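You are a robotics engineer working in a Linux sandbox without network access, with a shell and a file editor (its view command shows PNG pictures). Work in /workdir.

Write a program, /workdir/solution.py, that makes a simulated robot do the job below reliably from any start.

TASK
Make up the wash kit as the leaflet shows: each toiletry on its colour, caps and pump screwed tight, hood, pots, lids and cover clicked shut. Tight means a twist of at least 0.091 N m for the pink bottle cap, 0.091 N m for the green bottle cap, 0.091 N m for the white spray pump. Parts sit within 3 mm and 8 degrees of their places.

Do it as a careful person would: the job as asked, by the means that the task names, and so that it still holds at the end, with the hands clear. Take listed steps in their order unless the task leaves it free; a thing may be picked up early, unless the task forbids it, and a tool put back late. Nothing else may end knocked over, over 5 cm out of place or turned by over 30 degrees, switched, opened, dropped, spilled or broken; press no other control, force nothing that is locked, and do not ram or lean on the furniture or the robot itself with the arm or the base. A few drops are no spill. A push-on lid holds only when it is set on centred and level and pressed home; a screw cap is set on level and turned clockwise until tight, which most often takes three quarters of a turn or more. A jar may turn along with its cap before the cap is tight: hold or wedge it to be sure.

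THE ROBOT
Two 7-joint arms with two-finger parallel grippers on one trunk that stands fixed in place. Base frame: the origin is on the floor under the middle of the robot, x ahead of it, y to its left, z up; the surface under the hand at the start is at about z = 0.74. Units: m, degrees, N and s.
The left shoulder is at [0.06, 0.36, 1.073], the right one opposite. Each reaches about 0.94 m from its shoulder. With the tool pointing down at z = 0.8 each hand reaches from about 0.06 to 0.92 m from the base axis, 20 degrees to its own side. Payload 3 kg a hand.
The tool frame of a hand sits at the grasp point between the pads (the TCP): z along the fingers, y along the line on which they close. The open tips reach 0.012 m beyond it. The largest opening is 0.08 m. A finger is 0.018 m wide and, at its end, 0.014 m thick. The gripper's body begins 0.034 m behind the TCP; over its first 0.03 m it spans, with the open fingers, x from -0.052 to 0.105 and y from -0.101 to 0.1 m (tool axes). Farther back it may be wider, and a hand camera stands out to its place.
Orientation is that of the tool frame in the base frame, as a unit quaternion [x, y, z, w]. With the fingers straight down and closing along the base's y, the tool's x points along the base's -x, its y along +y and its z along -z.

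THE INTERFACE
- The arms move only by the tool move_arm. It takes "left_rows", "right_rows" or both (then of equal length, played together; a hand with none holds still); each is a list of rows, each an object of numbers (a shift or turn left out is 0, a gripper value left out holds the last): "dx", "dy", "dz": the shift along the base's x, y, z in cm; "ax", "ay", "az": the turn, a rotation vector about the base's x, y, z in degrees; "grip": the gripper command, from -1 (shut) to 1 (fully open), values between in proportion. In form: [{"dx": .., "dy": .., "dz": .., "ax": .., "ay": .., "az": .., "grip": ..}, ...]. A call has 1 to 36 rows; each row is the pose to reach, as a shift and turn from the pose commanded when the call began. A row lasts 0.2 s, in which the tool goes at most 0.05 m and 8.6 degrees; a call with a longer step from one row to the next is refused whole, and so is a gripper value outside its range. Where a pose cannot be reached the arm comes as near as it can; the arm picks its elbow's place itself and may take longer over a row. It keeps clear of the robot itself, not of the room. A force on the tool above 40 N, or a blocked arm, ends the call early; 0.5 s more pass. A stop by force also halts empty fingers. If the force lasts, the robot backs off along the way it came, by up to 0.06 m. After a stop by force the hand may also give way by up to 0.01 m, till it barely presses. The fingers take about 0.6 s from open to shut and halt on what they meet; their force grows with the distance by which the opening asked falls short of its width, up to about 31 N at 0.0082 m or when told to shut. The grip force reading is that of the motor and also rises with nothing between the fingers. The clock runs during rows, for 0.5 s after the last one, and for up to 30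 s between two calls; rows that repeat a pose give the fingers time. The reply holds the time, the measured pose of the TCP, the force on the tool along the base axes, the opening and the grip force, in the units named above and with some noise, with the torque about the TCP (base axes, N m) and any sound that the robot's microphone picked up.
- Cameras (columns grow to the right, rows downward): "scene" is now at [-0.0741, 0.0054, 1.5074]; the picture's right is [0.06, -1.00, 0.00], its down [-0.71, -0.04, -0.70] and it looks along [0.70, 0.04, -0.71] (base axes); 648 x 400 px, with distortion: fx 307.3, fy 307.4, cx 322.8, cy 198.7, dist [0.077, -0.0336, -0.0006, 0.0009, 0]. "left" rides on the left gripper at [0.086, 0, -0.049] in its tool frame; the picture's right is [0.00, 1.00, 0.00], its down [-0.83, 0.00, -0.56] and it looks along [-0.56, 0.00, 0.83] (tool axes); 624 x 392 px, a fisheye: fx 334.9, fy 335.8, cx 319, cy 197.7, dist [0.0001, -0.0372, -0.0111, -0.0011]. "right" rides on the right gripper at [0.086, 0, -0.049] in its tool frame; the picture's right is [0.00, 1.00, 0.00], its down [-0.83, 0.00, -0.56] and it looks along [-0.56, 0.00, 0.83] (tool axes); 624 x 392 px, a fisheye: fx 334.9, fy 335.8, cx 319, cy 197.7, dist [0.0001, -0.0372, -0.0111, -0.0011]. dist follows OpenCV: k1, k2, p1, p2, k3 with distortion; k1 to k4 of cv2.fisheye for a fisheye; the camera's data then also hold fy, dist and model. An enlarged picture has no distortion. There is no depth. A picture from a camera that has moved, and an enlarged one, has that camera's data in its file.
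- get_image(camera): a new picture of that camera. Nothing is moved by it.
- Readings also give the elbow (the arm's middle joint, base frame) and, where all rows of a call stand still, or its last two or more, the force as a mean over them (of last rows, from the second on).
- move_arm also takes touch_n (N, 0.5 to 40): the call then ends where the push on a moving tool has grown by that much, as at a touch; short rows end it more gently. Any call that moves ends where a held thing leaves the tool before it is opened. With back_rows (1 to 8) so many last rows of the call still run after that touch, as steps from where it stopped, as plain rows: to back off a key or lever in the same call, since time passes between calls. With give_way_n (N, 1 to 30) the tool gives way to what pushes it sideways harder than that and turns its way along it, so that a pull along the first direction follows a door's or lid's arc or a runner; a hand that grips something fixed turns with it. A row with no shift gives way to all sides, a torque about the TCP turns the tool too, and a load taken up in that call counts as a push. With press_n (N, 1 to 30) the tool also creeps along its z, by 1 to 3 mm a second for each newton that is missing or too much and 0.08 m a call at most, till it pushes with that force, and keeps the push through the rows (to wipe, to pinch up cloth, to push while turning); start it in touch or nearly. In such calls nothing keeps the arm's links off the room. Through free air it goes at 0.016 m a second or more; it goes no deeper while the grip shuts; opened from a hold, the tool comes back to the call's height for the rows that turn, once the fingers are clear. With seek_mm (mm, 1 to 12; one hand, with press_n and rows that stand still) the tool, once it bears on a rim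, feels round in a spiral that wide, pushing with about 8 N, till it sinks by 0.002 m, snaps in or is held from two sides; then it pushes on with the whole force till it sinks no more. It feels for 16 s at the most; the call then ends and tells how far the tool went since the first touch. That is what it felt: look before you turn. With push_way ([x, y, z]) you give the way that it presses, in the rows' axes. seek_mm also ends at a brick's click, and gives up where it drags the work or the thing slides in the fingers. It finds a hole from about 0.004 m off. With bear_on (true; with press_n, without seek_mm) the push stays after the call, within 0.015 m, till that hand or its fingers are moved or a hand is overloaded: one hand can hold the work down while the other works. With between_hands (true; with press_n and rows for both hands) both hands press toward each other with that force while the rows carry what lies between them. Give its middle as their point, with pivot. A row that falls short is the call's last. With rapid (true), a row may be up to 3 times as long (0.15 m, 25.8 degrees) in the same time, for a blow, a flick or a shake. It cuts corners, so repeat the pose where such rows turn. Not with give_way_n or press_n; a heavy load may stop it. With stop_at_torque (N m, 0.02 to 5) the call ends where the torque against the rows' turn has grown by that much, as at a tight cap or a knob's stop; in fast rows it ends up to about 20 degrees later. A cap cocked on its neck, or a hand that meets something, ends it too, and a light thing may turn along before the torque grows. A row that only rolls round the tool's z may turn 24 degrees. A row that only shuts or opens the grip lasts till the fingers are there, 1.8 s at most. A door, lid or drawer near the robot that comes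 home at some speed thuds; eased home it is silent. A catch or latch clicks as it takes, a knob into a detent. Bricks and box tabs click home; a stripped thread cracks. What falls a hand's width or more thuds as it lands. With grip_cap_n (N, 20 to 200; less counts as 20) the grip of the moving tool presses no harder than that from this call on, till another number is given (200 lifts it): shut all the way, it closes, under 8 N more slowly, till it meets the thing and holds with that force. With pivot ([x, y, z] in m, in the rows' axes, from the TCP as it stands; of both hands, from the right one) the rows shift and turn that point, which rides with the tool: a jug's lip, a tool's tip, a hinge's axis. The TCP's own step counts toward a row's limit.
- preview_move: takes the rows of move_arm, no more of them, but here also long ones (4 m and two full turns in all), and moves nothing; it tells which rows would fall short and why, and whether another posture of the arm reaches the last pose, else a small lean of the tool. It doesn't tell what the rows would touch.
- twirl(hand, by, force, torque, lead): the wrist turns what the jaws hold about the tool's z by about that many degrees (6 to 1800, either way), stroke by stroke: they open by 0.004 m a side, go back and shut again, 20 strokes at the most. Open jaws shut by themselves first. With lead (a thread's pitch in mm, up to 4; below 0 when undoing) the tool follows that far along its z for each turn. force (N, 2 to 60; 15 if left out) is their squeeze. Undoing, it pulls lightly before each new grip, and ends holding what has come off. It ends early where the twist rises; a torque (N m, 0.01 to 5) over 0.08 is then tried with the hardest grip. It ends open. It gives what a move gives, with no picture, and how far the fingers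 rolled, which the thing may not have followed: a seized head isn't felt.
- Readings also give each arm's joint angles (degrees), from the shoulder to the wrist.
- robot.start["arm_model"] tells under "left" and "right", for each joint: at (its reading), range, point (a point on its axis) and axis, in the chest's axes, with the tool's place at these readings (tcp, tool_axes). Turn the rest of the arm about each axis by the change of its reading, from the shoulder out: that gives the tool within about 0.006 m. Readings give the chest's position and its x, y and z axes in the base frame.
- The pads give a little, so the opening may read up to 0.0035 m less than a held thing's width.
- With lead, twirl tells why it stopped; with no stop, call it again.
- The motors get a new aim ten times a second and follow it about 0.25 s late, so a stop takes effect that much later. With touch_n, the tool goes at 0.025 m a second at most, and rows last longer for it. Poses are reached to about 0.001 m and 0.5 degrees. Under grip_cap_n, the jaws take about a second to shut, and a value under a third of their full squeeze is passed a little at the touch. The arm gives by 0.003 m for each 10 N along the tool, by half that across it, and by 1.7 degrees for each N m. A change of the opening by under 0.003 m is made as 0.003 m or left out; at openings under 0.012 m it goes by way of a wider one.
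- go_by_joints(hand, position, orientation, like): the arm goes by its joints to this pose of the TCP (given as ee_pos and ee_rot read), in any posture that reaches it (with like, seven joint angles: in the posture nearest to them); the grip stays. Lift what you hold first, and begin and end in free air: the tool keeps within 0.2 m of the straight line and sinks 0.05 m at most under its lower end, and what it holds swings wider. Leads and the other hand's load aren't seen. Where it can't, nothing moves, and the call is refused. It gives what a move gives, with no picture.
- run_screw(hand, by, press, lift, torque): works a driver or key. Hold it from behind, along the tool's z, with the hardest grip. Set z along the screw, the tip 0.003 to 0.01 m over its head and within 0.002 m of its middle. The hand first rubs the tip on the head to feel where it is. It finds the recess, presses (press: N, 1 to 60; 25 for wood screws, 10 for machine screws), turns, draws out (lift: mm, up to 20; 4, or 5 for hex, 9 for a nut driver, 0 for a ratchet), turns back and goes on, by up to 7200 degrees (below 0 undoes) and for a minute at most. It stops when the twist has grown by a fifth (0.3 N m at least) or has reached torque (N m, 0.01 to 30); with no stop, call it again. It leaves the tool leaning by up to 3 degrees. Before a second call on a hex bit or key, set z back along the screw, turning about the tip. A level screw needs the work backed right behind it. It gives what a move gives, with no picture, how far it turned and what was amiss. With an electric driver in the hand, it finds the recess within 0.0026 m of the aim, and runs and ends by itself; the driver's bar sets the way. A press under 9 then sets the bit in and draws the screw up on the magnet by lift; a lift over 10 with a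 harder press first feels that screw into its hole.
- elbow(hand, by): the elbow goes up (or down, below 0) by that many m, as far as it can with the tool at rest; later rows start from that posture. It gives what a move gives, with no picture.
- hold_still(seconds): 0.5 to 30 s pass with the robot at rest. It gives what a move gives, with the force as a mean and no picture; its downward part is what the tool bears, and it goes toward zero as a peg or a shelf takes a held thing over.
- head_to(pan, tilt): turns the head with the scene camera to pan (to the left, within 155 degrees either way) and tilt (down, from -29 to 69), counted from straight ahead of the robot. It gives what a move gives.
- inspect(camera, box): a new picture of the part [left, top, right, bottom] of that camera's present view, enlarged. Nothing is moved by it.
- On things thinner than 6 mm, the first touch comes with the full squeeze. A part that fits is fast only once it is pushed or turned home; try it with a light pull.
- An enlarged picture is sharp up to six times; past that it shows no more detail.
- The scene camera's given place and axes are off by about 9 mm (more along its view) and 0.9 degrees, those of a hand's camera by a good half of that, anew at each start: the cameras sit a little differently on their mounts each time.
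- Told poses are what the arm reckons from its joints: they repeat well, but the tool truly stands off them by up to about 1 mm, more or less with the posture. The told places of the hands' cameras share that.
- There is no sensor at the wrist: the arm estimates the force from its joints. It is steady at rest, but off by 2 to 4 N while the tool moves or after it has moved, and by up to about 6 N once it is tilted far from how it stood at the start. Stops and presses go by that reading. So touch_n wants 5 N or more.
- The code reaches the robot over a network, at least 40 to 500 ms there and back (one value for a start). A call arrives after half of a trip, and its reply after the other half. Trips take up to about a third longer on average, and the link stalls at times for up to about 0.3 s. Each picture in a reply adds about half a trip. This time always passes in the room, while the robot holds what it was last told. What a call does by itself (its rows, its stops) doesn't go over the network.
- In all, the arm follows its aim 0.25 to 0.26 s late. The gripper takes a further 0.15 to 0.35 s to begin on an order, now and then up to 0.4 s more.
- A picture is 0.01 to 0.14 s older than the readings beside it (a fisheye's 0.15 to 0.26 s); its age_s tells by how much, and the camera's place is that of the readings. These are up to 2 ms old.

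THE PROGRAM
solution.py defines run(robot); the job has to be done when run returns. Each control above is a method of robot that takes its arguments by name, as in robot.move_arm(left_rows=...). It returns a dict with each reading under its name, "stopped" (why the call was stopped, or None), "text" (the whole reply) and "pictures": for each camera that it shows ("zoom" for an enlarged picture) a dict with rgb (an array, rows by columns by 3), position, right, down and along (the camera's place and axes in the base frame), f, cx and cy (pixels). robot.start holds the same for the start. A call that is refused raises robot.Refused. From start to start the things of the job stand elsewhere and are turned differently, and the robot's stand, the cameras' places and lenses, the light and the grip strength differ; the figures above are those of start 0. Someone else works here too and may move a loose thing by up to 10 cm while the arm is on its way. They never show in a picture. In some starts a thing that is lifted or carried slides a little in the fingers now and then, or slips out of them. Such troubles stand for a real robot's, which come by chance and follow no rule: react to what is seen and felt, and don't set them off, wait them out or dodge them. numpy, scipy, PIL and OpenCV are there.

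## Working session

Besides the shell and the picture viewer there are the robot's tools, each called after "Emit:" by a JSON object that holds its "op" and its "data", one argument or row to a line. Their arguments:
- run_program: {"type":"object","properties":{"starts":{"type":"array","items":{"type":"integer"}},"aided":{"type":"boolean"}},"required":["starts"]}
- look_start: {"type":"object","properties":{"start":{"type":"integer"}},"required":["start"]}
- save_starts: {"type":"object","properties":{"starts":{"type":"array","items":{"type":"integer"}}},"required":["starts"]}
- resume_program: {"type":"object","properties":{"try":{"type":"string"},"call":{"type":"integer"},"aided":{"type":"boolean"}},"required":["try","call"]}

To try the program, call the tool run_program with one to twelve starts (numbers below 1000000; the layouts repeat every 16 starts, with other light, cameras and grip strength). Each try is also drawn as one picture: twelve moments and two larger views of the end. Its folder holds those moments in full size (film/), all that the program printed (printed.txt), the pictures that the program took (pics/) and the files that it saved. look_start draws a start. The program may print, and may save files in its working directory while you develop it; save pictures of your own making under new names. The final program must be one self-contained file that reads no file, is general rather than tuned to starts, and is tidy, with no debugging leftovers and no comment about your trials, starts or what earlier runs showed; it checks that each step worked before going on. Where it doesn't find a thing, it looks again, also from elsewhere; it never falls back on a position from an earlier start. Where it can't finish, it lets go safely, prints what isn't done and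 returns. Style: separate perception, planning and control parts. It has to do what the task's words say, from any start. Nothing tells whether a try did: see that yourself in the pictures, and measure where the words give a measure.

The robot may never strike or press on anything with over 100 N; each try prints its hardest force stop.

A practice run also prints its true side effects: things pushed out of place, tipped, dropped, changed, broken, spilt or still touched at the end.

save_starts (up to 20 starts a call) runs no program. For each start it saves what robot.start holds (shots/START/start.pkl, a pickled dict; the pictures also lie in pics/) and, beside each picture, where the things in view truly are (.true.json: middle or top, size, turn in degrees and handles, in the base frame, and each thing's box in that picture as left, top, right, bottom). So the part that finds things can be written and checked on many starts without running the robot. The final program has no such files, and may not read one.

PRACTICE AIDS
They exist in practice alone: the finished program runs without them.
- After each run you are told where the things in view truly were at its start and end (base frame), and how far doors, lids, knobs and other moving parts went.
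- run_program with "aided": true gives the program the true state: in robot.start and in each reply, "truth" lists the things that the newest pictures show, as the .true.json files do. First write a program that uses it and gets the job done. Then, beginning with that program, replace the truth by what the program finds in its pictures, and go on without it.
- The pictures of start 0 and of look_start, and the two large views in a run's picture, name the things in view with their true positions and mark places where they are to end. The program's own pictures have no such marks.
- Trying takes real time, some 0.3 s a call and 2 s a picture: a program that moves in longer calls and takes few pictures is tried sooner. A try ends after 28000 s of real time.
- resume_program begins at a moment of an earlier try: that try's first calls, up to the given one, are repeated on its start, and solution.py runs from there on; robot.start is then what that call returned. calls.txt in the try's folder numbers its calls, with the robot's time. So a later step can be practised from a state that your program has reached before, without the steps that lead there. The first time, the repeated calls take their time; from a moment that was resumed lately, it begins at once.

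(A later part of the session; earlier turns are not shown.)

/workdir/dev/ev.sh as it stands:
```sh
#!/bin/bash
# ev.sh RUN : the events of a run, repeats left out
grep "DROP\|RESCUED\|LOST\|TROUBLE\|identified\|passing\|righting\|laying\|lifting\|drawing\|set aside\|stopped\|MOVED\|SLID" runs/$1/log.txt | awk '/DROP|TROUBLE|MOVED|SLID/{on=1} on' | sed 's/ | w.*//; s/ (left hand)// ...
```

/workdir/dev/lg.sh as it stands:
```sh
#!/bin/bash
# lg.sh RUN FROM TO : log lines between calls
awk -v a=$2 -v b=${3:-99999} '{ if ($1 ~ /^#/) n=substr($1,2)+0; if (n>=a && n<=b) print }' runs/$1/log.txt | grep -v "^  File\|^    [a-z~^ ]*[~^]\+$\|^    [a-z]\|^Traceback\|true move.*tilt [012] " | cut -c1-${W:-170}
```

Emit:
{"op": "run_program", "data": {
  "starts": [134,136,139,141,146,147,148,149,150,151,152,153],
  "aided": true
}}

```text
start 134: the program ran to its end; ended at 1872 s after 1017 calls; force stops 0; side effects: none; picture: runs/060_start134/film.png
truly, at the start (base frame, m): grey wash case middle [0.756, -0.02, 0.752], turned -72.0 degrees; long divider middle [0.864, 0.257, 0.757], turned -92.0 degrees; short divider middle [0.824, 0.258, 0.757], turned -92.0 degrees; short divider middle [0.784, 0.259, 0.757], turned -92.0 degrees; pink travel bottle middle [0.696, 0.131, 0.777], turned -94.0 degrees; white bottle nozzle middle [0.692, -0.228, 0.756], turned -93.0 degrees; green travel bottle middle [0.69, 0.219, 0.777], turned -82.0 degrees; white bottle nozzle middle [0.688, -0.286, 0.756], turned -93.0 degrees; blue spray bottle middle [0.667, 0.313, 0.777], turned -66.0 degrees; orange cream pot middle [0.563, 0.069, 0.753], turned -84.0 degrees; yellow soap holder middle [0.553, 0.258, 0.748], turned -88.0 degrees; small soap cake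 middle [0.559, 0.352, 0.75], turned -96.0 degrees; small black tube middle [0.614, 0.399, 0.784], turned -71.0 degrees; pink bottle cap middle [0.559, -0.218, 0.752], turned -129.0 degrees; green bottle cap middle [0.631, -0.158, 0.752], turned -99.0 degrees; white spray pump middle [0.684, -0.364, 0.795], turned -93.0 degrees
truly, at the end (base frame, m): grey wash case middle [0.674, 0.002, 0.752], turned -90.0 degrees; long divider middle [0.674, 0.002, 0.753], turned -91.0 degrees; short divider middle [0.674, 0.029, 0.753], turned 0.0 degrees; short divider middle [0.674, -0.025, 0.753], turned 0.0 degrees; pink travel bottle middle [0.702, 0.055, 0.781], turned -92.0 degrees; white bottle nozzle middle [0.702, 0.055, 0.819], turned -100.0 degrees; green travel bottle middle [0.702, 0.002, 0.781], turned -91.0 degrees; white bottle nozzle middle [0.702, 0.002, 0.819], turned -91.0 degrees; blue spray bottle middle [0.701, -0.052, 0.781], turned -89.0 degrees; orange cream pot middle [0.646, 0.056, 0.757], turned -90.0 degrees; yellow soap holder middle [0.646, 0.003, 0.752], turned -91.0 degrees; small soap cake middle [0.648, 0.004, 0.758], turned -1.0 degrees; small black tube middle [0.647, -0.052, 0.788], turned -90.0 degrees; pink bottle cap middle [0.702, 0.055, 0.819], turned -147.0 degrees; green bottle cap middle [0.702, 0.002, 0.819], turned -103.0 degrees; white spray pump middle [0.701, -0.052, 0.796], turned 153.0 degrees
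amiss [] silent set() left []

start 136: the program ran to its end; ended at 1651 s after 885 calls; force stops 0; side effects: none; picture: runs/060_start136/film.png
truly, at the start (base frame, m): grey wash case middle [0.698, 0.003, 0.752], turned -103.0 degrees; long divider middle [0.902, 0.158, 0.757], turned -89.0 degrees; short divider middle [0.862, 0.157, 0.757], turned -89.0 degrees; short divider middle [0.822, 0.157, 0.757], turned -89.0 degrees; pink travel bottle middle [0.576, 0.06, 0.777], turned -56.0 degrees; white bottle nozzle middle [0.677, -0.235, 0.756], turned -93.0 degrees; green travel bottle middle [0.743, 0.202, 0.777], turned -92.0 degrees; white bottle nozzle middle [0.675, -0.293, 0.756], turned -93.0 degrees; blue spray bottle middle [0.689, 0.329, 0.777], turned -103.0 degrees; orange cream pot middle [0.622, 0.168, 0.753], turned -86.0 degrees; yellow soap holder middle [0.592, 0.262, 0.748], turned -54.0 degrees; small soap cake middle [0.696, 0.27, 0.75], turned -100.0 degrees; small black tube middle [0.569, 0.416, 0.784], turned -97.0 degrees; pink bottle cap middle [0.651, -0.135, 0.752], turned -73.0 degrees; green bottle cap middle [0.564, -0.044, 0.752], turned -59.0 degrees; white spray pump middle [0.671, -0.37, 0.795], turned -93.0 degrees
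truly, at the end (base frame, m): grey wash case middle [0.653, -0.013, 0.752], turned -90.0 degrees; long divider middle [0.653, -0.013, 0.753], turned -90.0 degrees; short divider middle [0.652, 0.014, 0.753], turned 0.0 degrees; short divider middle [0.652, -0.04, 0.753], turned 0.0 degrees; pink travel bottle middle [0.681, 0.041, 0.781], turned -91.0 degrees; white bottle nozzle middle [0.68, 0.041, 0.819], turned -106.0 degrees; green travel bottle middle [0.68, -0.013, 0.781], turned -91.0 degrees; white bottle nozzle middle [0.68, -0.013, 0.819], turned -19.0 degrees; blue spray bottle middle [0.68, -0.068, 0.781], turned -90.0 degrees; orange cream pot middle [0.626, 0.041, 0.757], turned -117.0 degrees; yellow soap holder middle [0.624, -0.014, 0.752], turned -91.0 degrees; small soap cake middle [0.623, -0.013, 0.758], turned 179.0 degrees; small black tube middle [0.625, -0.067, 0.788], turned -91.0 degrees; pink bottle cap middle [0.681, 0.041, 0.819], turned -150.0 degrees; green bottle cap middle [0.68, -0.013, 0.819], turned -47.0 degrees; white spray pump middle [0.68, -0.068, 0.796], turned -91.0 degrees
amiss [] silent set() left []

start 139: the program ran to its end; ended at 1958 s after 1029 calls; force stops 0; side effects: none; picture: runs/060_start139/film.png
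truly, at the start (base frame, m): grey wash case middle [0.721, 0.02, 0.752], turned -91.0 degrees; long divider middle [0.92, 0.285, 0.757], turned -111.0 degrees; short divider middle [0.882, 0.299, 0.757], turned -111.0 degrees; short divider middle [0.845, 0.313, 0.757], turned -111.0 degrees; pink travel bottle middle [0.587, 0.058, 0.777], turned -77.0 degrees; white bottle nozzle middle [0.691, -0.146, 0.756], turned -92.0 degrees; green travel bottle middle [0.664, 0.173, 0.777], turned -100.0 degrees; white bottle nozzle middle [0.689, -0.204, 0.756], turned -92.0 degrees; blue spray bottle middle [0.706, 0.293, 0.777], turned -103.0 degrees; orange cream pot middle [0.584, 0.161, 0.753], turned -92.0 degrees; yellow soap holder middle [0.569, 0.25, 0.748], turned -87.0 degrees; small soap cake middle [0.588, 0.322, 0.75], turned -134.0 degrees; small black tube middle [0.612, 0.416, 0.784], turned -50.0 degrees; pink bottle cap middle [0.56, -0.252, 0.752], turned -128.0 degrees; green bottle cap middle [0.617, -0.132, 0.752], turned -55.0 degrees; white spray pump middle [0.686, -0.282, 0.795], turned -92.0 degrees
truly, at the end (base frame, m): grey wash case middle [0.67, -0.009, 0.752], turned -98.0 degrees; long divider middle [0.67, -0.009, 0.753], turned -98.0 degrees; short divider middle [0.673, 0.018, 0.753], turned -8.0 degrees; short divider middle [0.666, -0.036, 0.753], turned -8.0 degrees; pink travel bottle middle [0.704, 0.041, 0.781], turned -98.0 degrees; white bottle nozzle middle [0.704, 0.041, 0.819], turned -103.0 degrees; green travel bottle middle [0.697, -0.013, 0.781], turned -98.0 degrees; white bottle nozzle middle [0.697, -0.013, 0.819], turned -24.0 degrees; blue spray bottle middle [0.689, -0.067, 0.781], turned -97.0 degrees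; orange cream pot middle [0.651, 0.048, 0.757], turned -101.0 degrees; yellow soap holder middle [0.641, -0.005, 0.752], turned -99.0 degrees; small soap cake middle [0.641, -0.004, 0.758], turned 82.0 degrees; small black tube middle [0.635, -0.058, 0.788], turned -99.0 degrees; pink bottle cap middle [0.704, 0.041, 0.819], turned -136.0 degrees; green bottle cap middle [0.697, -0.013, 0.819], turned -78.0 degrees; white spray pump middle [0.689, -0.067, 0.796], turned -99.0 degrees
amiss [] silent set() left []

start 141: the program ran to its end; ended at 1577 s after 591 calls; force stops 0; side effects: wk pump on the floor; wk hood on the floor; picture: runs/060_start141/film.png
truly, at the start (base frame, m): grey wash case middle [0.742, -0.008, 0.752], turned -109.0 degrees; long divider middle [0.843, 0.259, 0.757], turned -85.0 degrees; short divider middle [0.803, 0.255, 0.757], turned -85.0 degrees; short divider middle [0.763, 0.251, 0.757], turned -85.0 degrees; pink travel bottle middle [0.66, 0.147, 0.777], turned -94.0 degrees; white bottle nozzle middle [0.699, -0.215, 0.756], turned -96.0 degrees; green travel bottle middle [0.698, 0.224, 0.777], turned -100.0 degrees; white bottle nozzle middle [0.693, -0.273, 0.756], turned -96.0 degrees; blue spray bottle middle [0.673, 0.286, 0.777], turned -91.0 degrees; orange cream pot middle [0.598, 0.158, 0.753], turned -88.0 degrees; yellow soap holder middle [0.572, 0.24, 0.748], turned -81.0 degrees; small soap cake middle [0.574, 0.327, 0.75], turned -97.0 degrees; small black tube middle [0.628, 0.438, 0.784], turned -45.0 degrees; pink bottle cap middle [0.603, -0.248, 0.752], turned -118.0 degrees; green bottle cap middle [0.581, -0.15, 0.752], turned -99.0 degrees; white spray pump middle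 [0.685, -0.35, 0.795], turned -96.0 degrees
truly, at the end (base frame, m): grey wash case middle [0.67, 0.0, 0.752], turned -90.0 degrees; long divider middle [0.67, 0.001, 0.753], turned -90.0 degrees; short divider middle [0.67, 0.027, 0.753], turned 0.0 degrees; short divider middle [0.67, -0.027, 0.753], turned 0.0 degrees; pink travel bottle middle [0.696, 0.055, 0.781], turned -88.0 degrees; white bottle nozzle middle [0.696, 0.055, 0.819], turned -74.0 degrees; green travel bottle middle [0.696, 0.001, 0.781], turned -91.0 degrees; white bottle nozzle middle [0.696, 0.001, 0.819], turned -107.0 degrees; blue spray bottle middle [0.696, -0.053, 0.781], turned -93.0 degrees; orange cream pot middle [0.598, 0.158, 0.753], turned -88.0 degrees; yellow soap holder middle [0.572, 0.24, 0.748], turned -81.0 degrees; small soap cake middle [0.574, 0.327, 0.75], turned -97.0 degrees; small black tube middle [0.628, 0.438, 0.784], turned -45.0 degrees; pink bottle cap middle [0.603, -0.248, 0.752], turned -118.0 degrees; green bottle cap middle [0.581, -0.15, 0.752], turned -99.0 degrees; white spray pump middle [0.363, -0.21, 0.013], turned 1.0 degrees
FAILED step 5 [('first nozzle', 'second nozzle', 'pump')] <run_path>.Trouble: the pump is nowhere to be seen
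amiss [] silent set() left ['pump', 'pink cap', 'green cap', 'hood', 'soap holder', 'orange pot', 'tube', 'soap', 'purple pot', 'soap lid', 'pot lid', 'cover']

start 146: the program ran to its end; ended at 1613 s after 780 calls; force stops 0; side effects: none; picture: runs/060_start146/film.png
truly, at the start (base frame, m): grey wash case middle [0.689, 0.006, 0.752], turned -99.0 degrees; long divider middle [0.852, 0.287, 0.757], turned -94.0 degrees; short divider middle [0.812, 0.29, 0.757], turned -94.0 degrees; short divider middle [0.772, 0.293, 0.757], turned -94.0 degrees; pink travel bottle middle [0.728, 0.141, 0.777], turned -83.0 degrees; white bottle nozzle middle [0.722, -0.203, 0.756], turned -105.0 degrees; green travel bottle middle [0.676, 0.212, 0.777], turned -51.0 degrees; white bottle nozzle middle [0.707, -0.259, 0.756], turned -105.0 degrees; blue spray bottle middle [0.679, 0.327, 0.777], turned -93.0 degrees; orange cream pot middle [0.573, 0.167, 0.753], turned -96.0 degrees; yellow soap holder middle [0.573, 0.247, 0.748], turned -81.0 degrees; small soap cake middle [0.601, 0.347, 0.75], turned -92.0 degrees; small black tube middle [0.603, 0.417, 0.784], turned -91.0 degrees; pink bottle cap middle [0.553, -0.208, 0.752], turned -61.0 degrees; green bottle cap middle [0.611, -0.168, 0.752], turned -57.0 degrees; white spray pump middle [0.686, -0.335, 0.795], turned -105.0 degrees
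truly, at the end (base frame, m): grey wash case middle [0.672, 0.002, 0.752], turned -90.0 degrees; long divider middle [0.672, 0.002, 0.753], turned -90.0 degrees; short divider middle [0.672, 0.029, 0.753], turned 0.0 degrees; short divider middle [0.672, -0.025, 0.753], turned 0.0 degrees; pink travel bottle middle [0.699, 0.056, 0.781], turned -90.0 degrees; white bottle nozzle middle [0.699, 0.056, 0.819], turned -105.0 degrees; green travel bottle middle [0.7, 0.002, 0.781], turned -91.0 degrees; white bottle nozzle middle [0.7, 0.002, 0.819], turned -96.0 degrees; blue spray bottle middle [0.699, -0.052, 0.781], turned -91.0 degrees; orange cream pot middle [0.645, 0.056, 0.757], turned -97.0 degrees; yellow soap holder middle [0.646, 0.002, 0.752], turned -90.0 degrees; small soap cake middle [0.646, 0.003, 0.758], turned -1.0 degrees; small black tube middle [0.646, -0.052, 0.788], turned -90.0 degrees; pink bottle cap middle [0.699, 0.056, 0.819], turned -63.0 degrees; green bottle cap middle [0.7, 0.002, 0.819], turned -59.0 degrees; white spray pump middle [0.699, -0.052, 0.796], turned -103.0 degrees
amiss [] silent set() left []

start 147: the program ran to its end; ended at 1842 s after 819 calls; force stops 0; side effects: none; picture: runs/060_start147/film.png
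truly, at the start (base frame, m): grey wash case middle [0.706, -0.019, 0.752], turned -95.0 degrees; long divider middle [0.852, 0.275, 0.757], turned -85.0 degrees; short divider middle [0.812, 0.271, 0.757], turned -85.0 degrees; short divider middle [0.772, 0.267, 0.757], turned -85.0 degrees; pink travel bottle middle [0.825, 0.11, 0.777], turned -104.0 degrees; white bottle nozzle middle [0.711, -0.228, 0.756], turned -99.0 degrees; green travel bottle middle [0.702, 0.155, 0.777], turned -119.0 degrees; white bottle nozzle middle [0.702, -0.286, 0.756], turned -99.0 degrees; blue spray bottle middle [0.684, 0.319, 0.777], turned -84.0 degrees; orange cream pot middle [0.579, 0.126, 0.753], turned -107.0 degrees; yellow soap holder middle [0.693, 0.244, 0.748], turned -106.0 degrees; small soap cake middle [0.601, 0.325, 0.75], turned -108.0 degrees; small black tube middle [0.571, 0.391, 0.784], turned -86.0 degrees; pink bottle cap middle [0.704, -0.159, 0.752], turned -87.0 degrees; green bottle cap middle [0.634, -0.142, 0.752], turned -81.0 degrees; white spray pump middle [0.69, -0.363, 0.795], turned -99.0 degrees
truly, at the end (base frame, m): grey wash case middle [0.672, 0.001, 0.752], turned -91.0 degrees; long divider middle [0.673, 0.001, 0.753], turned -91.0 degrees; short divider middle [0.673, 0.028, 0.753], turned 0.0 degrees; short divider middle [0.672, -0.026, 0.753], turned -1.0 degrees; pink travel bottle middle [0.699, 0.054, 0.781], turned -92.0 degrees; white bottle nozzle middle [0.7, 0.054, 0.819], turned -92.0 degrees; green travel bottle middle [0.699, 0.0, 0.781], turned -91.0 degrees; white bottle nozzle middle [0.699, 0.0, 0.819], turned -82.0 degrees; blue spray bottle middle [0.7, -0.053, 0.781], turned -89.0 degrees; orange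 cream pot middle [0.645, 0.055, 0.757], turned -107.0 degrees; yellow soap holder middle [0.646, 0.003, 0.752], turned 180.0 degrees; small soap cake middle [0.647, 0.002, 0.758], turned -179.0 degrees; small black tube middle [0.645, -0.053, 0.788], turned -90.0 degrees; pink bottle cap middle [0.699, 0.054, 0.819], turned -104.0 degrees; green bottle cap middle [0.699, 0.0, 0.819], turned -84.0 degrees; white spray pump middle [0.7, -0.053, 0.797], turned -98.0 degrees
amiss [] silent set() left []

start 148: the program ran to its end; ended at 1857 s after 852 calls; force stops 0; side effects: none; picture: runs/060_start148/film.png
truly, at the start (base frame, m): grey wash case middle [0.754, 0.012, 0.752], turned -81.0 degrees; long divider middle [0.854, 0.326, 0.757], turned -98.0 degrees; short divider middle [0.814, 0.331, 0.757], turned -98.0 degrees; short divider middle [0.775, 0.337, 0.757], turned -98.0 degrees; pink travel bottle middle [0.685, 0.146, 0.777], turned -105.0 degrees; white bottle nozzle middle [0.668, -0.227, 0.756], turned -76.0 degrees; green travel bottle middle [0.791, 0.166, 0.777], turned -101.0 degrees; white bottle nozzle middle [0.682, -0.283, 0.756], turned -76.0 degrees; blue spray bottle middle [0.705, 0.263, 0.777], turned -100.0 degrees; orange cream pot middle [0.64, 0.074, 0.753], turned -87.0 degrees; yellow soap holder middle [0.602, 0.223, 0.748], turned -60.0 degrees; small soap cake middle [0.646, 0.334, 0.75], turned -89.0 degrees; small black tube middle [0.551, 0.385, 0.784], turned -71.0 degrees; pink bottle cap middle [0.556, -0.131, 0.752], turned -84.0 degrees; green bottle cap middle [0.564, -0.026, 0.752], turned -78.0 degrees; white spray pump middle [0.701, -0.358, 0.795], turned -76.0 degrees
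truly, at the end (base frame, m): grey wash case middle [0.672, 0.002, 0.752], turned -91.0 degrees; long divider middle [0.672, 0.002, 0.753], turned -91.0 degrees; short divider middle [0.672, 0.029, 0.753], turned -1.0 degrees; short divider middle [0.671, -0.025, 0.753], turned -1.0 degrees; pink travel bottle middle [0.7, 0.055, 0.781], turned -91.0 degrees; white bottle nozzle middle [0.7, 0.055, 0.819], turned -77.0 degrees; green travel bottle middle [0.699, 0.001, 0.781], turned -92.0 degrees; white bottle nozzle middle [0.699, 0.001, 0.819], turned -16.0 degrees; blue spray bottle middle [0.698, -0.053, 0.781], turned -89.0 degrees; orange cream pot middle [0.645, 0.056, 0.757], turned -118.0 degrees; yellow soap holder middle [0.645, 0.002, 0.752], turned -91.0 degrees; small soap cake middle [0.647, 0.002, 0.758], turned 0.0 degrees; small black tube middle [0.644, -0.052, 0.788], turned -91.0 degrees; pink bottle cap middle [0.7, 0.055, 0.819], turned -97.0 degrees; green bottle cap middle [0.699, 0.001, 0.819], turned -80.0 degrees; white spray pump middle [0.698, -0.053, 0.796], turned 88.0 degrees
amiss [] silent set() left []

start 149: the program ran to its end; ended at 1824 s after 1004 calls; force stops 0; side effects: none; picture: runs/060_start149/film.png
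truly, at the start (base frame, m): grey wash case middle [0.754, 0.005, 0.752], turned -94.0 degrees; long divider middle [0.854, 0.261, 0.757], turned -94.0 degrees; short divider middle [0.814, 0.264, 0.757], turned -94.0 degrees; short divider middle [0.774, 0.266, 0.757], turned -94.0 degrees; pink travel bottle middle [0.638, 0.065, 0.777], turned -109.0 degrees; white bottle nozzle middle [0.684, -0.207, 0.756], turned -85.0 degrees; green travel bottle middle [0.706, 0.239, 0.777], turned -96.0 degrees; white bottle nozzle middle [0.689, -0.265, 0.756], turned -85.0 degrees; blue spray bottle middle [0.691, 0.332, 0.777], turned -96.0 degrees; orange cream pot middle [0.669, 0.157, 0.753], turned -104.0 degrees; yellow soap holder middle [0.591, 0.235, 0.748], turned -97.0 degrees; small soap cake middle [0.579, 0.325, 0.75], turned -73.0 degrees; small black tube middle [0.657, 0.463, 0.784], turned -43.0 degrees; pink bottle cap middle [0.553, -0.251, 0.752], turned -105.0 degrees; green bottle cap middle [0.638, -0.038, 0.752], turned -87.0 degrees; white spray pump middle [0.696, -0.343, 0.795], turned -85.0 degrees
truly, at the end (base frame, m): grey wash case middle [0.669, 0.004, 0.752], turned -90.0 degrees; long divider middle [0.67, 0.004, 0.753], turned -90.0 degrees; short divider middle [0.669, 0.031, 0.753], turned 0.0 degrees; short divider middle [0.669, -0.023, 0.753], turned 0.0 degrees; pink travel bottle middle [0.697, 0.058, 0.781], turned -91.0 degrees; white bottle nozzle middle [0.698, 0.058, 0.819], turned -94.0 degrees; green travel bottle middle [0.697, 0.004, 0.781], turned -91.0 degrees; white bottle nozzle middle [0.697, 0.004, 0.819], turned -10.0 degrees; blue spray bottle middle [0.696, -0.05, 0.781], turned -90.0 degrees; orange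 cream pot middle [0.642, 0.058, 0.757], turned -130.0 degrees; yellow soap holder middle [0.641, 0.005, 0.752], turned -90.0 degrees; small soap cake middle [0.641, 0.006, 0.758], turned -1.0 degrees; small black tube middle [0.643, -0.05, 0.788], turned -90.0 degrees; pink bottle cap middle [0.697, 0.058, 0.819], turned -105.0 degrees; green bottle cap middle [0.697, 0.004, 0.819], turned -98.0 degrees; white spray pump middle [0.696, -0.05, 0.796], turned -84.0 degrees
amiss [] silent set() left []

start 150: the program ran to its end; ended at 1810 s after 909 calls; force stops 0; side effects: none; picture: runs/060_start150/film.png
truly, at the start (base frame, m): grey wash case middle [0.756, -0.02, 0.752], turned -72.0 degrees; long divider middle [0.864, 0.257, 0.757], turned -92.0 degrees; short divider middle [0.824, 0.258, 0.757], turned -92.0 degrees; short divider middle [0.784, 0.259, 0.757], turned -92.0 degrees; pink travel bottle middle [0.696, 0.131, 0.777], turned -94.0 degrees; white bottle nozzle middle [0.692, -0.228, 0.756], turned -93.0 degrees; green travel bottle middle [0.69, 0.219, 0.777], turned -82.0 degrees; white bottle nozzle middle [0.688, -0.286, 0.756], turned -93.0 degrees; blue spray bottle middle [0.667, 0.313, 0.777], turned -66.0 degrees; orange cream pot middle [0.563, 0.069, 0.753], turned -84.0 degrees; yellow soap holder middle [0.553, 0.258, 0.748], turned -88.0 degrees; small soap cake middle [0.559, 0.352, 0.75], turned -96.0 degrees; small black tube middle [0.614, 0.399, 0.784], turned -71.0 degrees; pink bottle cap middle [0.559, -0.218, 0.752], turned -129.0 degrees; green bottle cap middle [0.631, -0.158, 0.752], turned -99.0 degrees; white spray pump middle [0.684, -0.364, 0.795], turned -93.0 degrees
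truly, at the end (base frame, m): grey wash case middle [0.676, 0.002, 0.752], turned -91.0 degrees; long divider middle [0.676, 0.002, 0.753], turned -91.0 degrees; short divider middle [0.676, 0.029, 0.753], turned -1.0 degrees; short divider middle [0.676, -0.025, 0.753], turned -1.0 degrees; pink travel bottle middle [0.704, 0.056, 0.781], turned -92.0 degrees; white bottle nozzle middle [0.704, 0.056, 0.819], turned -96.0 degrees; green travel bottle middle [0.704, 0.003, 0.781], turned -93.0 degrees; white bottle nozzle middle [0.704, 0.003, 0.819], turned -106.0 degrees; blue spray bottle middle [0.703, -0.051, 0.781], turned -93.0 degrees; orange cream pot middle [0.65, 0.057, 0.757], turned -85.0 degrees; yellow soap holder middle [0.648, 0.003, 0.752], turned -91.0 degrees; small soap cake middle [0.648, 0.002, 0.758], turned -1.0 degrees; small black tube middle [0.649, -0.051, 0.788], turned -91.0 degrees; pink bottle cap middle [0.704, 0.056, 0.819], turned -145.0 degrees; green bottle cap middle [0.704, 0.003, 0.819], turned -102.0 degrees; white spray pump middle [0.703, -0.051, 0.797], turned -54.0 degrees
amiss [] silent set() left []

start 151: the program ran to its end; ended at 2139 s after 867 calls; force stops 0; side effects: none; picture: runs/060_start151/film.png
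truly, at the start (base frame, m): grey wash case middle [0.696, 0.001, 0.752], turned -109.0 degrees; long divider middle [0.885, 0.318, 0.757], turned -101.0 degrees; short divider middle [0.845, 0.325, 0.757], turned -101.0 degrees; short divider middle [0.806, 0.332, 0.757], turned -101.0 degrees; pink travel bottle middle [0.686, 0.164, 0.777], turned -79.0 degrees; white bottle nozzle middle [0.733, -0.159, 0.756], turned -105.0 degrees; green travel bottle middle [0.714, 0.246, 0.777], turned -102.0 degrees; white bottle nozzle middle [0.718, -0.215, 0.756], turned -105.0 degrees; blue spray bottle middle [0.673, 0.31, 0.777], turned -103.0 degrees; orange cream pot middle [0.569, 0.103, 0.753], turned -102.0 degrees; yellow soap holder middle [0.59, 0.214, 0.748], turned -93.0 degrees; small soap cake middle [0.579, 0.324, 0.75], turned -85.0 degrees; small black tube middle [0.642, 0.459, 0.784], turned -90.0 degrees; pink bottle cap middle [0.596, -0.227, 0.752], turned -55.0 degrees; green bottle cap middle [0.616, -0.16, 0.752], turned -88.0 degrees; white spray pump middle [0.697, -0.29, 0.795], turned -105.0 degrees
truly, at the end (base frame, m): grey wash case middle [0.671, 0.003, 0.752], turned -91.0 degrees; long divider middle [0.671, 0.003, 0.753], turned 89.0 degrees; short divider middle [0.671, 0.031, 0.753], turned -1.0 degrees; short divider middle [0.67, -0.023, 0.753], turned -1.0 degrees; pink travel bottle middle [0.7, 0.056, 0.781], turned -92.0 degrees; white bottle nozzle middle [0.7, 0.056, 0.819], turned -121.0 degrees; green travel bottle middle [0.699, 0.003, 0.781], turned -91.0 degrees; white bottle nozzle middle [0.699, 0.003, 0.819], turned -107.0 degrees; blue spray bottle middle [0.698, -0.051, 0.781], turned -91.0 degrees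; orange cream pot middle [0.645, 0.058, 0.757], turned -103.0 degrees; yellow soap holder middle [0.643, 0.004, 0.752], turned -91.0 degrees; small soap cake middle [0.641, 0.004, 0.758], turned -1.0 degrees; small black tube middle [0.644, -0.051, 0.788], turned -91.0 degrees; pink bottle cap middle [0.7, 0.056, 0.819], turned -58.0 degrees; green bottle cap middle [0.699, 0.003, 0.819], turned -89.0 degrees; white spray pump middle [0.698, -0.051, 0.796], turned -108.0 degrees
amiss [] silent set() left []

start 152: the program ran to its end; ended at 1773 s after 883 calls; force stops 0; side effects: none; picture: runs/060_start152/film.png
truly, at the start (base frame, m): grey wash case middle [0.698, 0.003, 0.752], turned -103.0 degrees; long divider middle [0.902, 0.158, 0.757], turned -89.0 degrees; short divider middle [0.862, 0.157, 0.757], turned -89.0 degrees; short divider middle [0.822, 0.157, 0.757], turned -89.0 degrees; pink travel bottle middle [0.576, 0.06, 0.777], turned -56.0 degrees; white bottle nozzle middle [0.677, -0.235, 0.756], turned -93.0 degrees; green travel bottle middle [0.743, 0.202, 0.777], turned -92.0 degrees; white bottle nozzle middle [0.675, -0.293, 0.756], turned -93.0 degrees; blue spray bottle middle [0.689, 0.329, 0.777], turned -103.0 degrees; orange cream pot middle [0.622, 0.168, 0.753], turned -86.0 degrees; yellow soap holder middle [0.592, 0.262, 0.748], turned -54.0 degrees; small soap cake middle [0.696, 0.27, 0.75], turned -100.0 degrees; small black tube middle [0.569, 0.416, 0.784], turned -97.0 degrees; pink bottle cap middle [0.651, -0.135, 0.752], turned -73.0 degrees; green bottle cap middle [0.564, -0.044, 0.752], turned -59.0 degrees; white spray pump middle [0.671, -0.37, 0.795], turned -93.0 degrees
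truly, at the end (base frame, m): grey wash case middle [0.655, -0.013, 0.752], turned -91.0 degrees; long divider middle [0.655, -0.013, 0.753], turned -91.0 degrees; short divider middle [0.655, 0.014, 0.753], turned -1.0 degrees; short divider middle [0.654, -0.04, 0.753], turned -1.0 degrees; pink travel bottle middle [0.683, 0.041, 0.781], turned -91.0 degrees; white bottle nozzle middle [0.683, 0.041, 0.819], turned -101.0 degrees; green travel bottle middle [0.682, -0.013, 0.781], turned -91.0 degrees; white bottle nozzle middle [0.682, -0.013, 0.819], turned -21.0 degrees; blue spray bottle middle [0.681, -0.067, 0.781], turned -90.0 degrees; orange cream pot middle [0.629, 0.041, 0.757], turned -103.0 degrees; yellow soap holder middle [0.627, -0.011, 0.752], turned -91.0 degrees; small soap cake middle [0.625, -0.011, 0.758], turned -1.0 degrees; small black tube middle [0.627, -0.067, 0.788], turned -91.0 degrees; pink bottle cap middle [0.683, 0.041, 0.819], turned -31.0 degrees; green bottle cap middle [0.682, -0.013, 0.819], turned -76.0 degrees; white spray pump middle [0.681, -0.067, 0.797], turned -88.0 degrees
amiss [] silent set() left []

start 153: the program ran to its end; ended at 1859 s after 870 calls; force stops 0; side effects: none; picture: runs/060_start153/film.png
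truly, at the start (base frame, m): grey wash case middle [0.775, -0.003, 0.752], turned -63.0 degrees; long divider middle [0.838, 0.251, 0.757], turned -85.0 degrees; short divider middle [0.798, 0.248, 0.757], turned -85.0 degrees; short divider middle [0.758, 0.245, 0.757], turned -85.0 degrees; pink travel bottle middle [0.584, 0.042, 0.777], turned -77.0 degrees; white bottle nozzle middle [0.731, -0.268, 0.756], turned -92.0 degrees; green travel bottle middle [0.671, 0.179, 0.777], turned -94.0 degrees; white bottle nozzle middle [0.729, -0.326, 0.756], turned -92.0 degrees; blue spray bottle middle [0.683, 0.268, 0.777], turned -72.0 degrees; orange cream pot middle [0.586, 0.127, 0.753], turned -118.0 degrees; yellow soap holder middle [0.592, 0.217, 0.748], turned -93.0 degrees; small soap cake middle [0.581, 0.309, 0.75], turned -71.0 degrees; small black tube middle [0.611, 0.451, 0.784], turned -84.0 degrees; pink bottle cap middle [0.671, -0.153, 0.752], turned -119.0 degrees; green bottle cap middle [0.573, -0.15, 0.752], turned -69.0 degrees; white spray pump middle [0.726, -0.404, 0.795], turned -92.0 degrees
truly, at the end (base frame, m): grey wash case middle [0.673, 0.003, 0.752], turned -97.0 degrees; long divider middle [0.673, 0.003, 0.753], turned -98.0 degrees; short divider middle [0.676, 0.029, 0.753], turned 172.0 degrees; short divider middle [0.669, -0.024, 0.753], turned -8.0 degrees; pink travel bottle middle [0.707, 0.052, 0.781], turned -98.0 degrees; white bottle nozzle middle [0.707, 0.052, 0.819], turned -103.0 degrees; green travel bottle middle [0.699, 0.0, 0.781], turned -98.0 degrees; white bottle nozzle middle [0.699, -0.001, 0.819], turned -138.0 degrees; blue spray bottle middle [0.692, -0.055, 0.781], turned -96.0 degrees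; orange cream pot middle [0.653, 0.06, 0.757], turned -125.0 degrees; yellow soap holder middle [0.645, 0.007, 0.752], turned -98.0 degrees; small soap cake middle [0.644, 0.007, 0.758], turned -99.0 degrees; small black tube middle [0.638, -0.047, 0.788], turned -97.0 degrees; pink bottle cap middle [0.707, 0.052, 0.819], turned -128.0 degrees; green bottle cap middle [0.699, 0.0, 0.819], turned -79.0 degrees; white spray pump middle [0.692, -0.055, 0.796], turned 100.0 degrees
amiss [] silent set() left []
```

```bash
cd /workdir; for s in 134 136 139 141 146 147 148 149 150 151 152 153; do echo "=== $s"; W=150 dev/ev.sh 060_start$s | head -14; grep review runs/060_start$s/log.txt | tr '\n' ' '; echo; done
```

```text
=== 134
#186   MOVED green bottle
#188   identified green bottle (652.8 182.0 739.7 y-90.0) 0.81 None ERR [0.8 0.0] -7
      stopped #322 stopped in row 12 (right hand): the held thing left the tool
#322 TROUBLE the pump is not where it was
#327   identified pump (662.6 -123.8 751.8 y-5.0) 0.91 fallen ERR [-0.1 0.3] 
#333   identified pump (662.9 -124.2 752.0 y-5.6) 0.87 fallen ERR [-0.3 -0.1] 
#341   identified pump (662.7 -124.2 752.0 y-5.5) 0.84 fallen ERR [-0.5 -0.1] 
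#344   righting pump right take [-95.5 -40.9 -0.0] put [75.4 48.0 0.0] tilts 88.85 0.00 [0.0 5.9 66.4] (698.8 -53.6 753.3 y165.4) 0
      TRUE SLIDE pump [2.8 0.6 1.9] tilt 0
#357   SLID 0.73 [0.1 -0.0 -2.8] [-0.1 0.0 -0.0]
#369   identified pump (698.9 -53.5 753.2 y-89.6) 1.01 blue bottle ERR [-0.1 0.5] 
#377   identified pump (698.6 -54.1 753.4 y-89.6) 0.96 blue bottle ERR [-0.4 -0.1] 
      TRUE SLIDE tube [124.7 -59.3 83.6] tilt 98
#690 TROUBLE the tube is not where it was
#1015   review pink cap 0.78 #1015   review hood 0.80 #1015   review tube 0.93 
=== 136
#704 TROUBLE there is no way to take the soap lid
#709 TROUBLE there is no way to take the soap lid
#714 set aside cover (819.3 -324.9 739.4 y-104.7) (770.0 -400.0 739.3 y-104.7)
      stopped #721 stopped in row 4 (right hand): the held thing left the tool
#721 TROUBLE the cover is not where it was
#724   identified cover (825.8 -326.4 739.4 y-104.8) 0.87 None
#730   identified cover (826.0 -326.0 740.0 y75.1) 0.87 None
#735 set aside cover (825.9 -326.0 739.4 y75.1) (770.0 -400.0 739.3 y75.1)
#751 set aside soap lid (839.6 -165.2 738.9 y-116.4) (730.0 -160.0 739.3 y-116.4)
#883   review pink cap 0.79 #883   review hood 0.83 #883   review tube 0.96 
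=== 139
      TRUE SLIDE long divider [0.2 -0.4 0.3] tilt 6
      TRUE SLIDE long divider [1.1 -0.7 0.3] tilt 8
      TRUE SLIDE long divider [0.6 -0.8 -0.6] tilt 8
      TRUE SLIDE long divider [0.4 -1.1 -0.4] tilt 8
      TRUE SLIDE long divider [0.4 -1.1 -0.5] tilt 8
      TRUE SLIDE long divider [0.4 -0.8 -0.3] tilt 8
#156 TROUBLE the long divider does not go in
#166   MOVED green bottle
#170   identified green bottle (651.2 183.2 755.9 y-36.4) 0.83 fallen ERR [2.0 -0.8] 180
#205   identified long divider (666.3 -15.6 743.8 y-96.7) 1.03 case ERR [1.3 -0.6] 0
#232   identified first short divider (670.5 11.3 743.6 y-7.0) 1.05 case ERR [1.5 -0.7] 0
#271   identified second short divider (664.7 -42.1 743.6 y-6.8) 1.05 case ERR [0.7 -0.1] 0
#298   identified green bottle (650.8 183.1 758.3 y-36.2) 0.76 fallen ERR [1.8 -1.1] 180
#299   righting green bottle left take [-126.2 -47.5 0.0] put [-126.2 42.0 -0.0] tilts 89.52 0.00 [0.0 2.0 48.2] (710.0 180.0 739.6 y-36.2) 0
#1027   review pink cap 0.64 #1027   review hood 0.49 #1027   review tube 0.57 
=== 141
#86 TROUBLE there is no way to take the second short divider
#91 set aside green bottle (698.4 223.4 739.2 y-90.0) (640.0 210.0 739.3 y-90.0)
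#144   identified long divider (669.5 -0.3 743.3 y-90.0) 1.01 case ERR [-0.5 -0.3] -0
#173   identified first short divider (669.6 26.8 743.4 y0.0) 0.99 case ERR [0.6 -0.2] 0
#201   identified second short divider (669.5 -27.1 743.2 y0.1) 0.93 case ERR [-0.5 -0.1] 0
      stopped #329 stopped in row 15 (right hand): the held thing left the tool
#329 TROUBLE the pump is not where it was
#336   identified pump (717.1 -79.6 762.0 y-92.3) 0.73 fallen ERR [311.1 132.1] 
#344   identified pump (624.3 -79.6 763.5 y91.1) 0.61 fallen ERR [304.2 131.2] 
#352   identified pump (708.7 -85.4 771.3 y-100.0) 0.72 fallen ERR [304.4 131.9] 
#366   identified pump (926.9 -163.0 751.3 y-0.3) 0.68 fallen ERR [563.7 3.9] 
#372   identified pump (896.0 -273.0 790.7 y151.7) 0.60 fallen ERR [551.9 -27.9] 
#378 TROUBLE the pump is not where it was
#382   identified pump (928.9 -169.9 750.9 y-3.8) 0.74 fallen ERR [563.1 -2.9] 

=== 146
#778   review pink cap 0.77 #778   review hood 0.83 #778   review tube 0.94 
=== 147
#759 TROUBLE there is no way to take the cover
#764 set aside cover (950.8 -263.2 739.5 y-119.8) (750.0 -480.0 739.2 y-119.8)
#817   review pink cap 0.60 #817   review hood 1.00 #817   review tube 0.81 
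=== 148
#329 TROUBLE the pump is not where it was
#334   identified pump (675.1 -59.1 776.0 y-23.7) 0.92 fallen ERR [-0.1 0.1] 
#340   identified pump (675.4 -59.2 776.2 y-23.9) 0.89 fallen ERR [0.2 0.0] 
#348   identified pump (675.0 -59.3 776.2 y-23.8) 0.86 fallen ERR [-0.3 -0.1] 
#351   righting pump right take [-113.8 -51.1 -0.0] put [74.9 60.0 0.0] tilts 111.08 0.00 [0.0 9.4 60.7] (696.5 -53.6 752.7 y164.9) 8.64
      TRUE SLIDE pump [-2.4 -0.5 1.3] tilt 4
#370   identified pump (696.4 -53.3 752.7 y-90.1) 1.07 blue bottle ERR [-0.6 -0.3] 
#378   identified pump (696.6 -52.9 752.7 y-90.1) 1.07 blue bottle ERR [-0.4 0.1] 
#696   SLID 0.99 [0.1 0.1 -3.0] [-0.4 -0.4 0.0]
#696   SLID 0.99 [0.1 0.1 -3.0] [-0.4 -0.4 0.0]
#780   SLID 0.90 [-0.1 -0.2 -2.1] [0.8 1.3 0.0]
#850   review pink cap 0.63 #850   review hood 1.00 #850   review tube 0.87 
=== 149
#251 TROUBLE the green bottle is not where it was
#256   identified green bottle (716.4 255.0 758.4 y147.2) 0.83 fallen ERR [0.6 0.4] -180
#269   righting green bottle left take [-122.4 17.1 0.0] put [-137.4 -72.0 0.0] tilts 89.05 0.00 [0.0 2.9 46.9] (690.0 240.0 739.4 y132.6) 0
#270   righting green bottle left take [-122.4 17.1 0.0] put [-137.4 -72.0 0.0] tilts 89.05 0.00 [0.0 2.9 46.9] (690.0 240.0 739.4 y132.6) 0
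#274   righting green bottle left take [-122.4 29.1 0.0] put [-137.4 -60.0 0.0] tilts 89.05 0.00 [0.0 6.9 50.0] (690.0 240.0 739.4 y132.6) 0
#274 TROUBLE there is no way to take the green bottle
#279 set aside blue bottle (692.2 331.8 739.3 y-90.0) (550.0 430.0 739.4 y-90.0)
#296   identified green bottle (716.7 254.9 758.6 y147.5) 0.76 fallen ERR [0.8 0.4] -179
#297   righting green bottle left take [-122.5 22.9 0.0] put [-122.5 -66.0 0.0] tilts 88.93 0.00 [0.0 2.7 47.2] (680.0 300.0 739.4 y147.5) 0
#313   identified green bottle (679.7 299.8 739.7 y0.0) 0.84 None ERR [0.7 0.8] 100
#1002   review pink cap 0.65 #1002   review hood 1.00 #1002   review tube 0.82 
=== 150
      TRUE SLIDE first short divider [2.4 -1.0 11.0] tilt 14
      TRUE SLIDE first short divider [2.1 -0.6 9.4] tilt 12
      TRUE SLIDE first short divider [2.0 -0.3 8.9] tilt 12
      TRUE SLIDE first short divider [1.4 -1.0 8.5] tilt 11
      TRUE SLIDE first short divider [1.3 -1.0 8.7] tilt 12
      TRUE SLIDE first short divider [1.2 -0.4 9.1] tilt 12
      TRUE SLIDE first short divider [1.1 -0.9 8.4] tilt 12
#169 TROUBLE the first short divider does not go in
#204   identified first short divider (674.1 26.6 743.0 y-0.8) 0.98 case ERR [0.1 -0.4] 0
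#244   identified second short divider (674.5 -27.5 743.0 y-0.5) 1.01 case ERR [0.5 -0.5] -0
      stopped #378 stopped in row 16 (right hand): the held thing left the tool
#378 TROUBLE the pump is not where it was
#383   identified pump (700.7 -53.2 753.5 y-90.5) 1.07 blue bottle ERR [-2.3 -0.2] 
#397   identified pump (701.9 -52.4 753.5 y-90.5) 0.98 blue bottle ERR [-1.1 0.6] 
#907   review pink cap 0.63 #907   review hood 1.00 #907   review tube 0.90 
=== 151
#116 TROUBLE the long divider is not where it was
#121   identified long divider (805.1 164.2 744.2 y79.2) 0.91 fallen ERR [-0.4 -0.4] -3
#136   passing left pinch [-98.2 -2.9 -0.0] [-0.0 -0.0 -45.0] [58.5 -11.4 9.6] taker [-0.0 -0.0 45.0] [-25.0 0.0 21.0] (550.0 -50.0 739.5 y-90.0)
#163   identified long divider (549.4 -50.9 738.7 y-89.7) 0.91 None ERR [-0.6 0.1] 0
#220   identified first short divider (669.3 27.3 742.9 y0.1) 1.03 case ERR [0.3 0.3] 0
#262   identified second short divider (670.0 -27.2 743.0 y0.2) 1.07 case ERR [0.0 -0.2] 0
#865   review pink cap 0.61 #865   review hood 1.00 #865   review tube 0.76 
=== 152
#58   MOVED pink bottle
#60   identified pink bottle (601.0 110.8 738.1 y-90.0) 0.79 None ERR [-0.0 -0.2] -34
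#79 set aside green bottle (742.6 201.8 739.0 y-90.0) (750.0 430.0 739.2 y-90.0)
#143   identified long divider (649.8 -14.5 743.1 y-90.1) 1.01 case ERR [-0.2 0.5] -0
#170   identified first short divider (650.2 12.3 743.1 y-0.1) 1.01 case ERR [0.2 -0.7] -0
#209   identified second short divider (650.9 -41.4 743.0 y0.1) 1.06 case ERR [-1.1 -0.4] 0
#717 TROUBLE there is no way to take the soap lid
#722 TROUBLE there is no way to take the soap lid
#727 set aside cover (821.1 -325.5 739.9 y-104.7) (780.0 -380.0 739.7 y-104.7)
#744 set aside soap lid (842.1 -165.3 739.9 y-116.5) (730.0 -160.0 739.7 y-116.5)
#881   review pink cap 0.66 #881   review hood 1.00 #881   review tube 0.75 
=== 153
      TRUE SLIDE second nozzle [-0.2 0.6 0.1] tilt 7
      stopped #296 stopped in row 21 (right hand): the held thing left the tool
#296 TROUBLE the pump is not where it was
#301   identified pump (763.5 -73.6 776.7 y-29.2) 0.92 fallen ERR [0.9 0.5] 
#307   identified pump (763.1 -73.8 777.0 y-29.0) 0.80 fallen ERR [0.7 0.2] 
#315   identified pump (763.4 -74.1 777.7 y-29.3) 0.82 fallen ERR [0.8 0.1] 
#318   righting pump right take [-119.3 -46.0 -0.0] put [113.2 66.0 0.0] tilts 111.97 0.00 [0.0 2.7 62.2] (688.9 -57.0 753.0 y-156.8) 15.98
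#337   identified pump (688.8 -56.7 752.9 y-96.8) 1.06 blue bottle ERR [-0.2 0.3] 
#345   identified pump (689.1 -56.8 753.1 y-96.8) 1.03 blue bottle ERR [0.1 0.2] 
      stopped #822 stopped in row 11 (right hand): the held thing left the tool
#822 TROUBLE the cover is not where it was
#825   identified cover (825.9 -264.0 739.2 y-78.5) 0.85 None
#831   identified cover (825.6 -263.3 740.4 y101.6) 0.91 None
#868   review pink cap 0.64 #868   review hood 1.00 #868   review tube 0.79 
```

```bash
cd /workdir; for r in 039 040 042 043 045 050 056 057 060; do for d in runs/${r}_start*; do [ -f $d/log.txt ] && grep -A1 "left the tool" $d/log.txt | grep TROUBLE | sed "s/ is not.*//; s/TROUBLE the//" | tr '\n' ';' | sed "s|^|$(basename $d) |; s/$/\n/"; done; done | grep -v "^$" | cut -c1-200; for s in 134 141 148 150 153; do echo "== $s"; grep -n "plan pump" runs/060_start$s/log.txt | head -1 | cut -c1-200; done; W=200 dev/lg.sh 060_start141 320 345
```

```text
039_start23 #283  pump;
040_start30 #77  orange pot;#892  soap lid;
040_start40 #617  tube;
040_start45 #611  purple pot;
043_start50 #117  first short divider;
043_start53 #322  second nozzle;#376  pump;
045_start64 #480  blue bottle;
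045_start65 #209  first short divider;
045_start68 #286  second short divider;#706  second nozzle;#1174  soap holder;
050_start72 #166  first short divider;
056_start104 #775  soap lid;
056_start110 #707  purple pot;
057_start112 #625  tube;
057_start118 #216  green bottle;#239  green bottle;#557  hood;
057_start120 #319  pump;
060_start134 #322  pump;#968  cover;
060_start136 #721  cover;
060_start141 #329  pump;
060_start148 #329  pump;
060_start149 #251  green bottle;
060_start150 #378  pump;
060_start151 #116  long divider;
060_start153 #296  pump;#822  cover;
== 134
312:#315   plan pump right 0.07 take [26.6 -0.0 0.0] put [30.4 -0.0 0.0] at [0.0 0.0 69.0] drop 0.00
== 141
334:#322   plan pump right 0.09 take [23.7 -0.0 0.0] put [30.1 -0.0 0.0] at [0.0 0.0 69.0] drop 0.00
== 148
339:#322   plan pump right 0.03 take [29.1 -0.0 0.0] put [30.0 -0.0 0.0] at [0.0 0.0 69.0] drop 0.00
== 150
358:#367   plan pump right 0.05 take [26.5 -0.0 0.0] put [29.5 -0.0 0.0] at [0.0 0.0 69.0] drop 0.00
== 153
300:#289   plan pump right 0.07 take [28.1 -0.0 0.0] put [23.2 -0.0 0.0] at [0.0 0.0 69.0] drop 0.00
#321   saw pump (684.6 -349.0 751.5 y-96.3) 1.00 moved [0.1 0.3 0.1] -0.00 ERR [-0.4 1.0] 
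#322   plan pump right 0.09 take [23.7 -0.0 0.0] put [30.1 -0.0 0.0] at [0.0 0.0 69.0] drop 0.00
#324   saw pump (684.7 -349.1 751.5 y-96.3) 0.91 moved [0.1 -0.1 0.1] -0.00 ERR [-0.3 0.9] 
#327   took pump error [-0.3 0.4 -0.1] 24.70 j[-30  41  -4] m[540  22  36   0] | w26.3 f[-0.8 0.6 3.5] 
#328   in hand pump 0.91 [-0.2 -0.1 -0.4] [-0.0 0.0 -0.0]
      true move white spray pump [685.0 -350.0 795.0] -> [511.0 -347.0 756.0] tilt 90 yaw -51.0
      stopped #329 stopped in row 15 (right hand): the held thing left the tool; the commanded pose is now the measured one
#329 TROUBLE the pump is not where it was | w17.8 f[0.7 -0.6 2.0] 
      true move white spray pump [511.0 -347.0 756.0] -> [363.0 -160.0 41.0] tilt 152 yaw -77.0
      #330 heard: thud, thud, thud, thud
      true move white spray pump [363.0 -160.0 41.0] -> [363.0 -210.0 13.0] tilt 90 yaw 1.0
#332   search pump
#334   search pump
#334     seated 0.00 (696.0 -52.7 758.2 y-89.9)
#336   search pump
#336     seated 0.12 (695.2 -54.6 751.8 y-89.9)
#336     option 0.73 0.73 (717.1 -79.6 762.0 y-92.3) 93.05 ['fallen']
#336     option 0.68 0.68 (716.0 -85.1 767.4 y-94.0) 93.40 ['fallen']
#336     option 0.65 0.65 (704.9 -84.8 766.7 y-101.6) 100.49 ['fallen']
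#336     option 0.62 0.62 (623.1 -78.6 760.8 y89.8) 90.29 ['fallen']
#336   identified pump (717.1 -79.6 762.0 y-92.3) 0.73 fallen ERR [311.1 132.1] 
#342   examine pump
#342   examine pump
#342   examine pump
#342     seated 0.00 (696.0 -52.7 758.2 y-89.9)
#344   search pump
#344     seated 0.12 (695.4 -51.9 764.7 y-89.9)
#344     option 0.61 0.61 (624.3 -79.6 763.5 y91.3) 95.52 ['fallen']
#344     option 0.61 0.61 (705.4 -81.9 764.1 y-98.9) 99.65 ['fallen']
#344     option 0.61 0.61 (741.4 -394.2 775.3 y41.6) 107.72 ['fallen']
#344   identified pump (624.3 -79.6 763.5 y91.1) 0.61 fallen ERR [304.2 131.2] 
```

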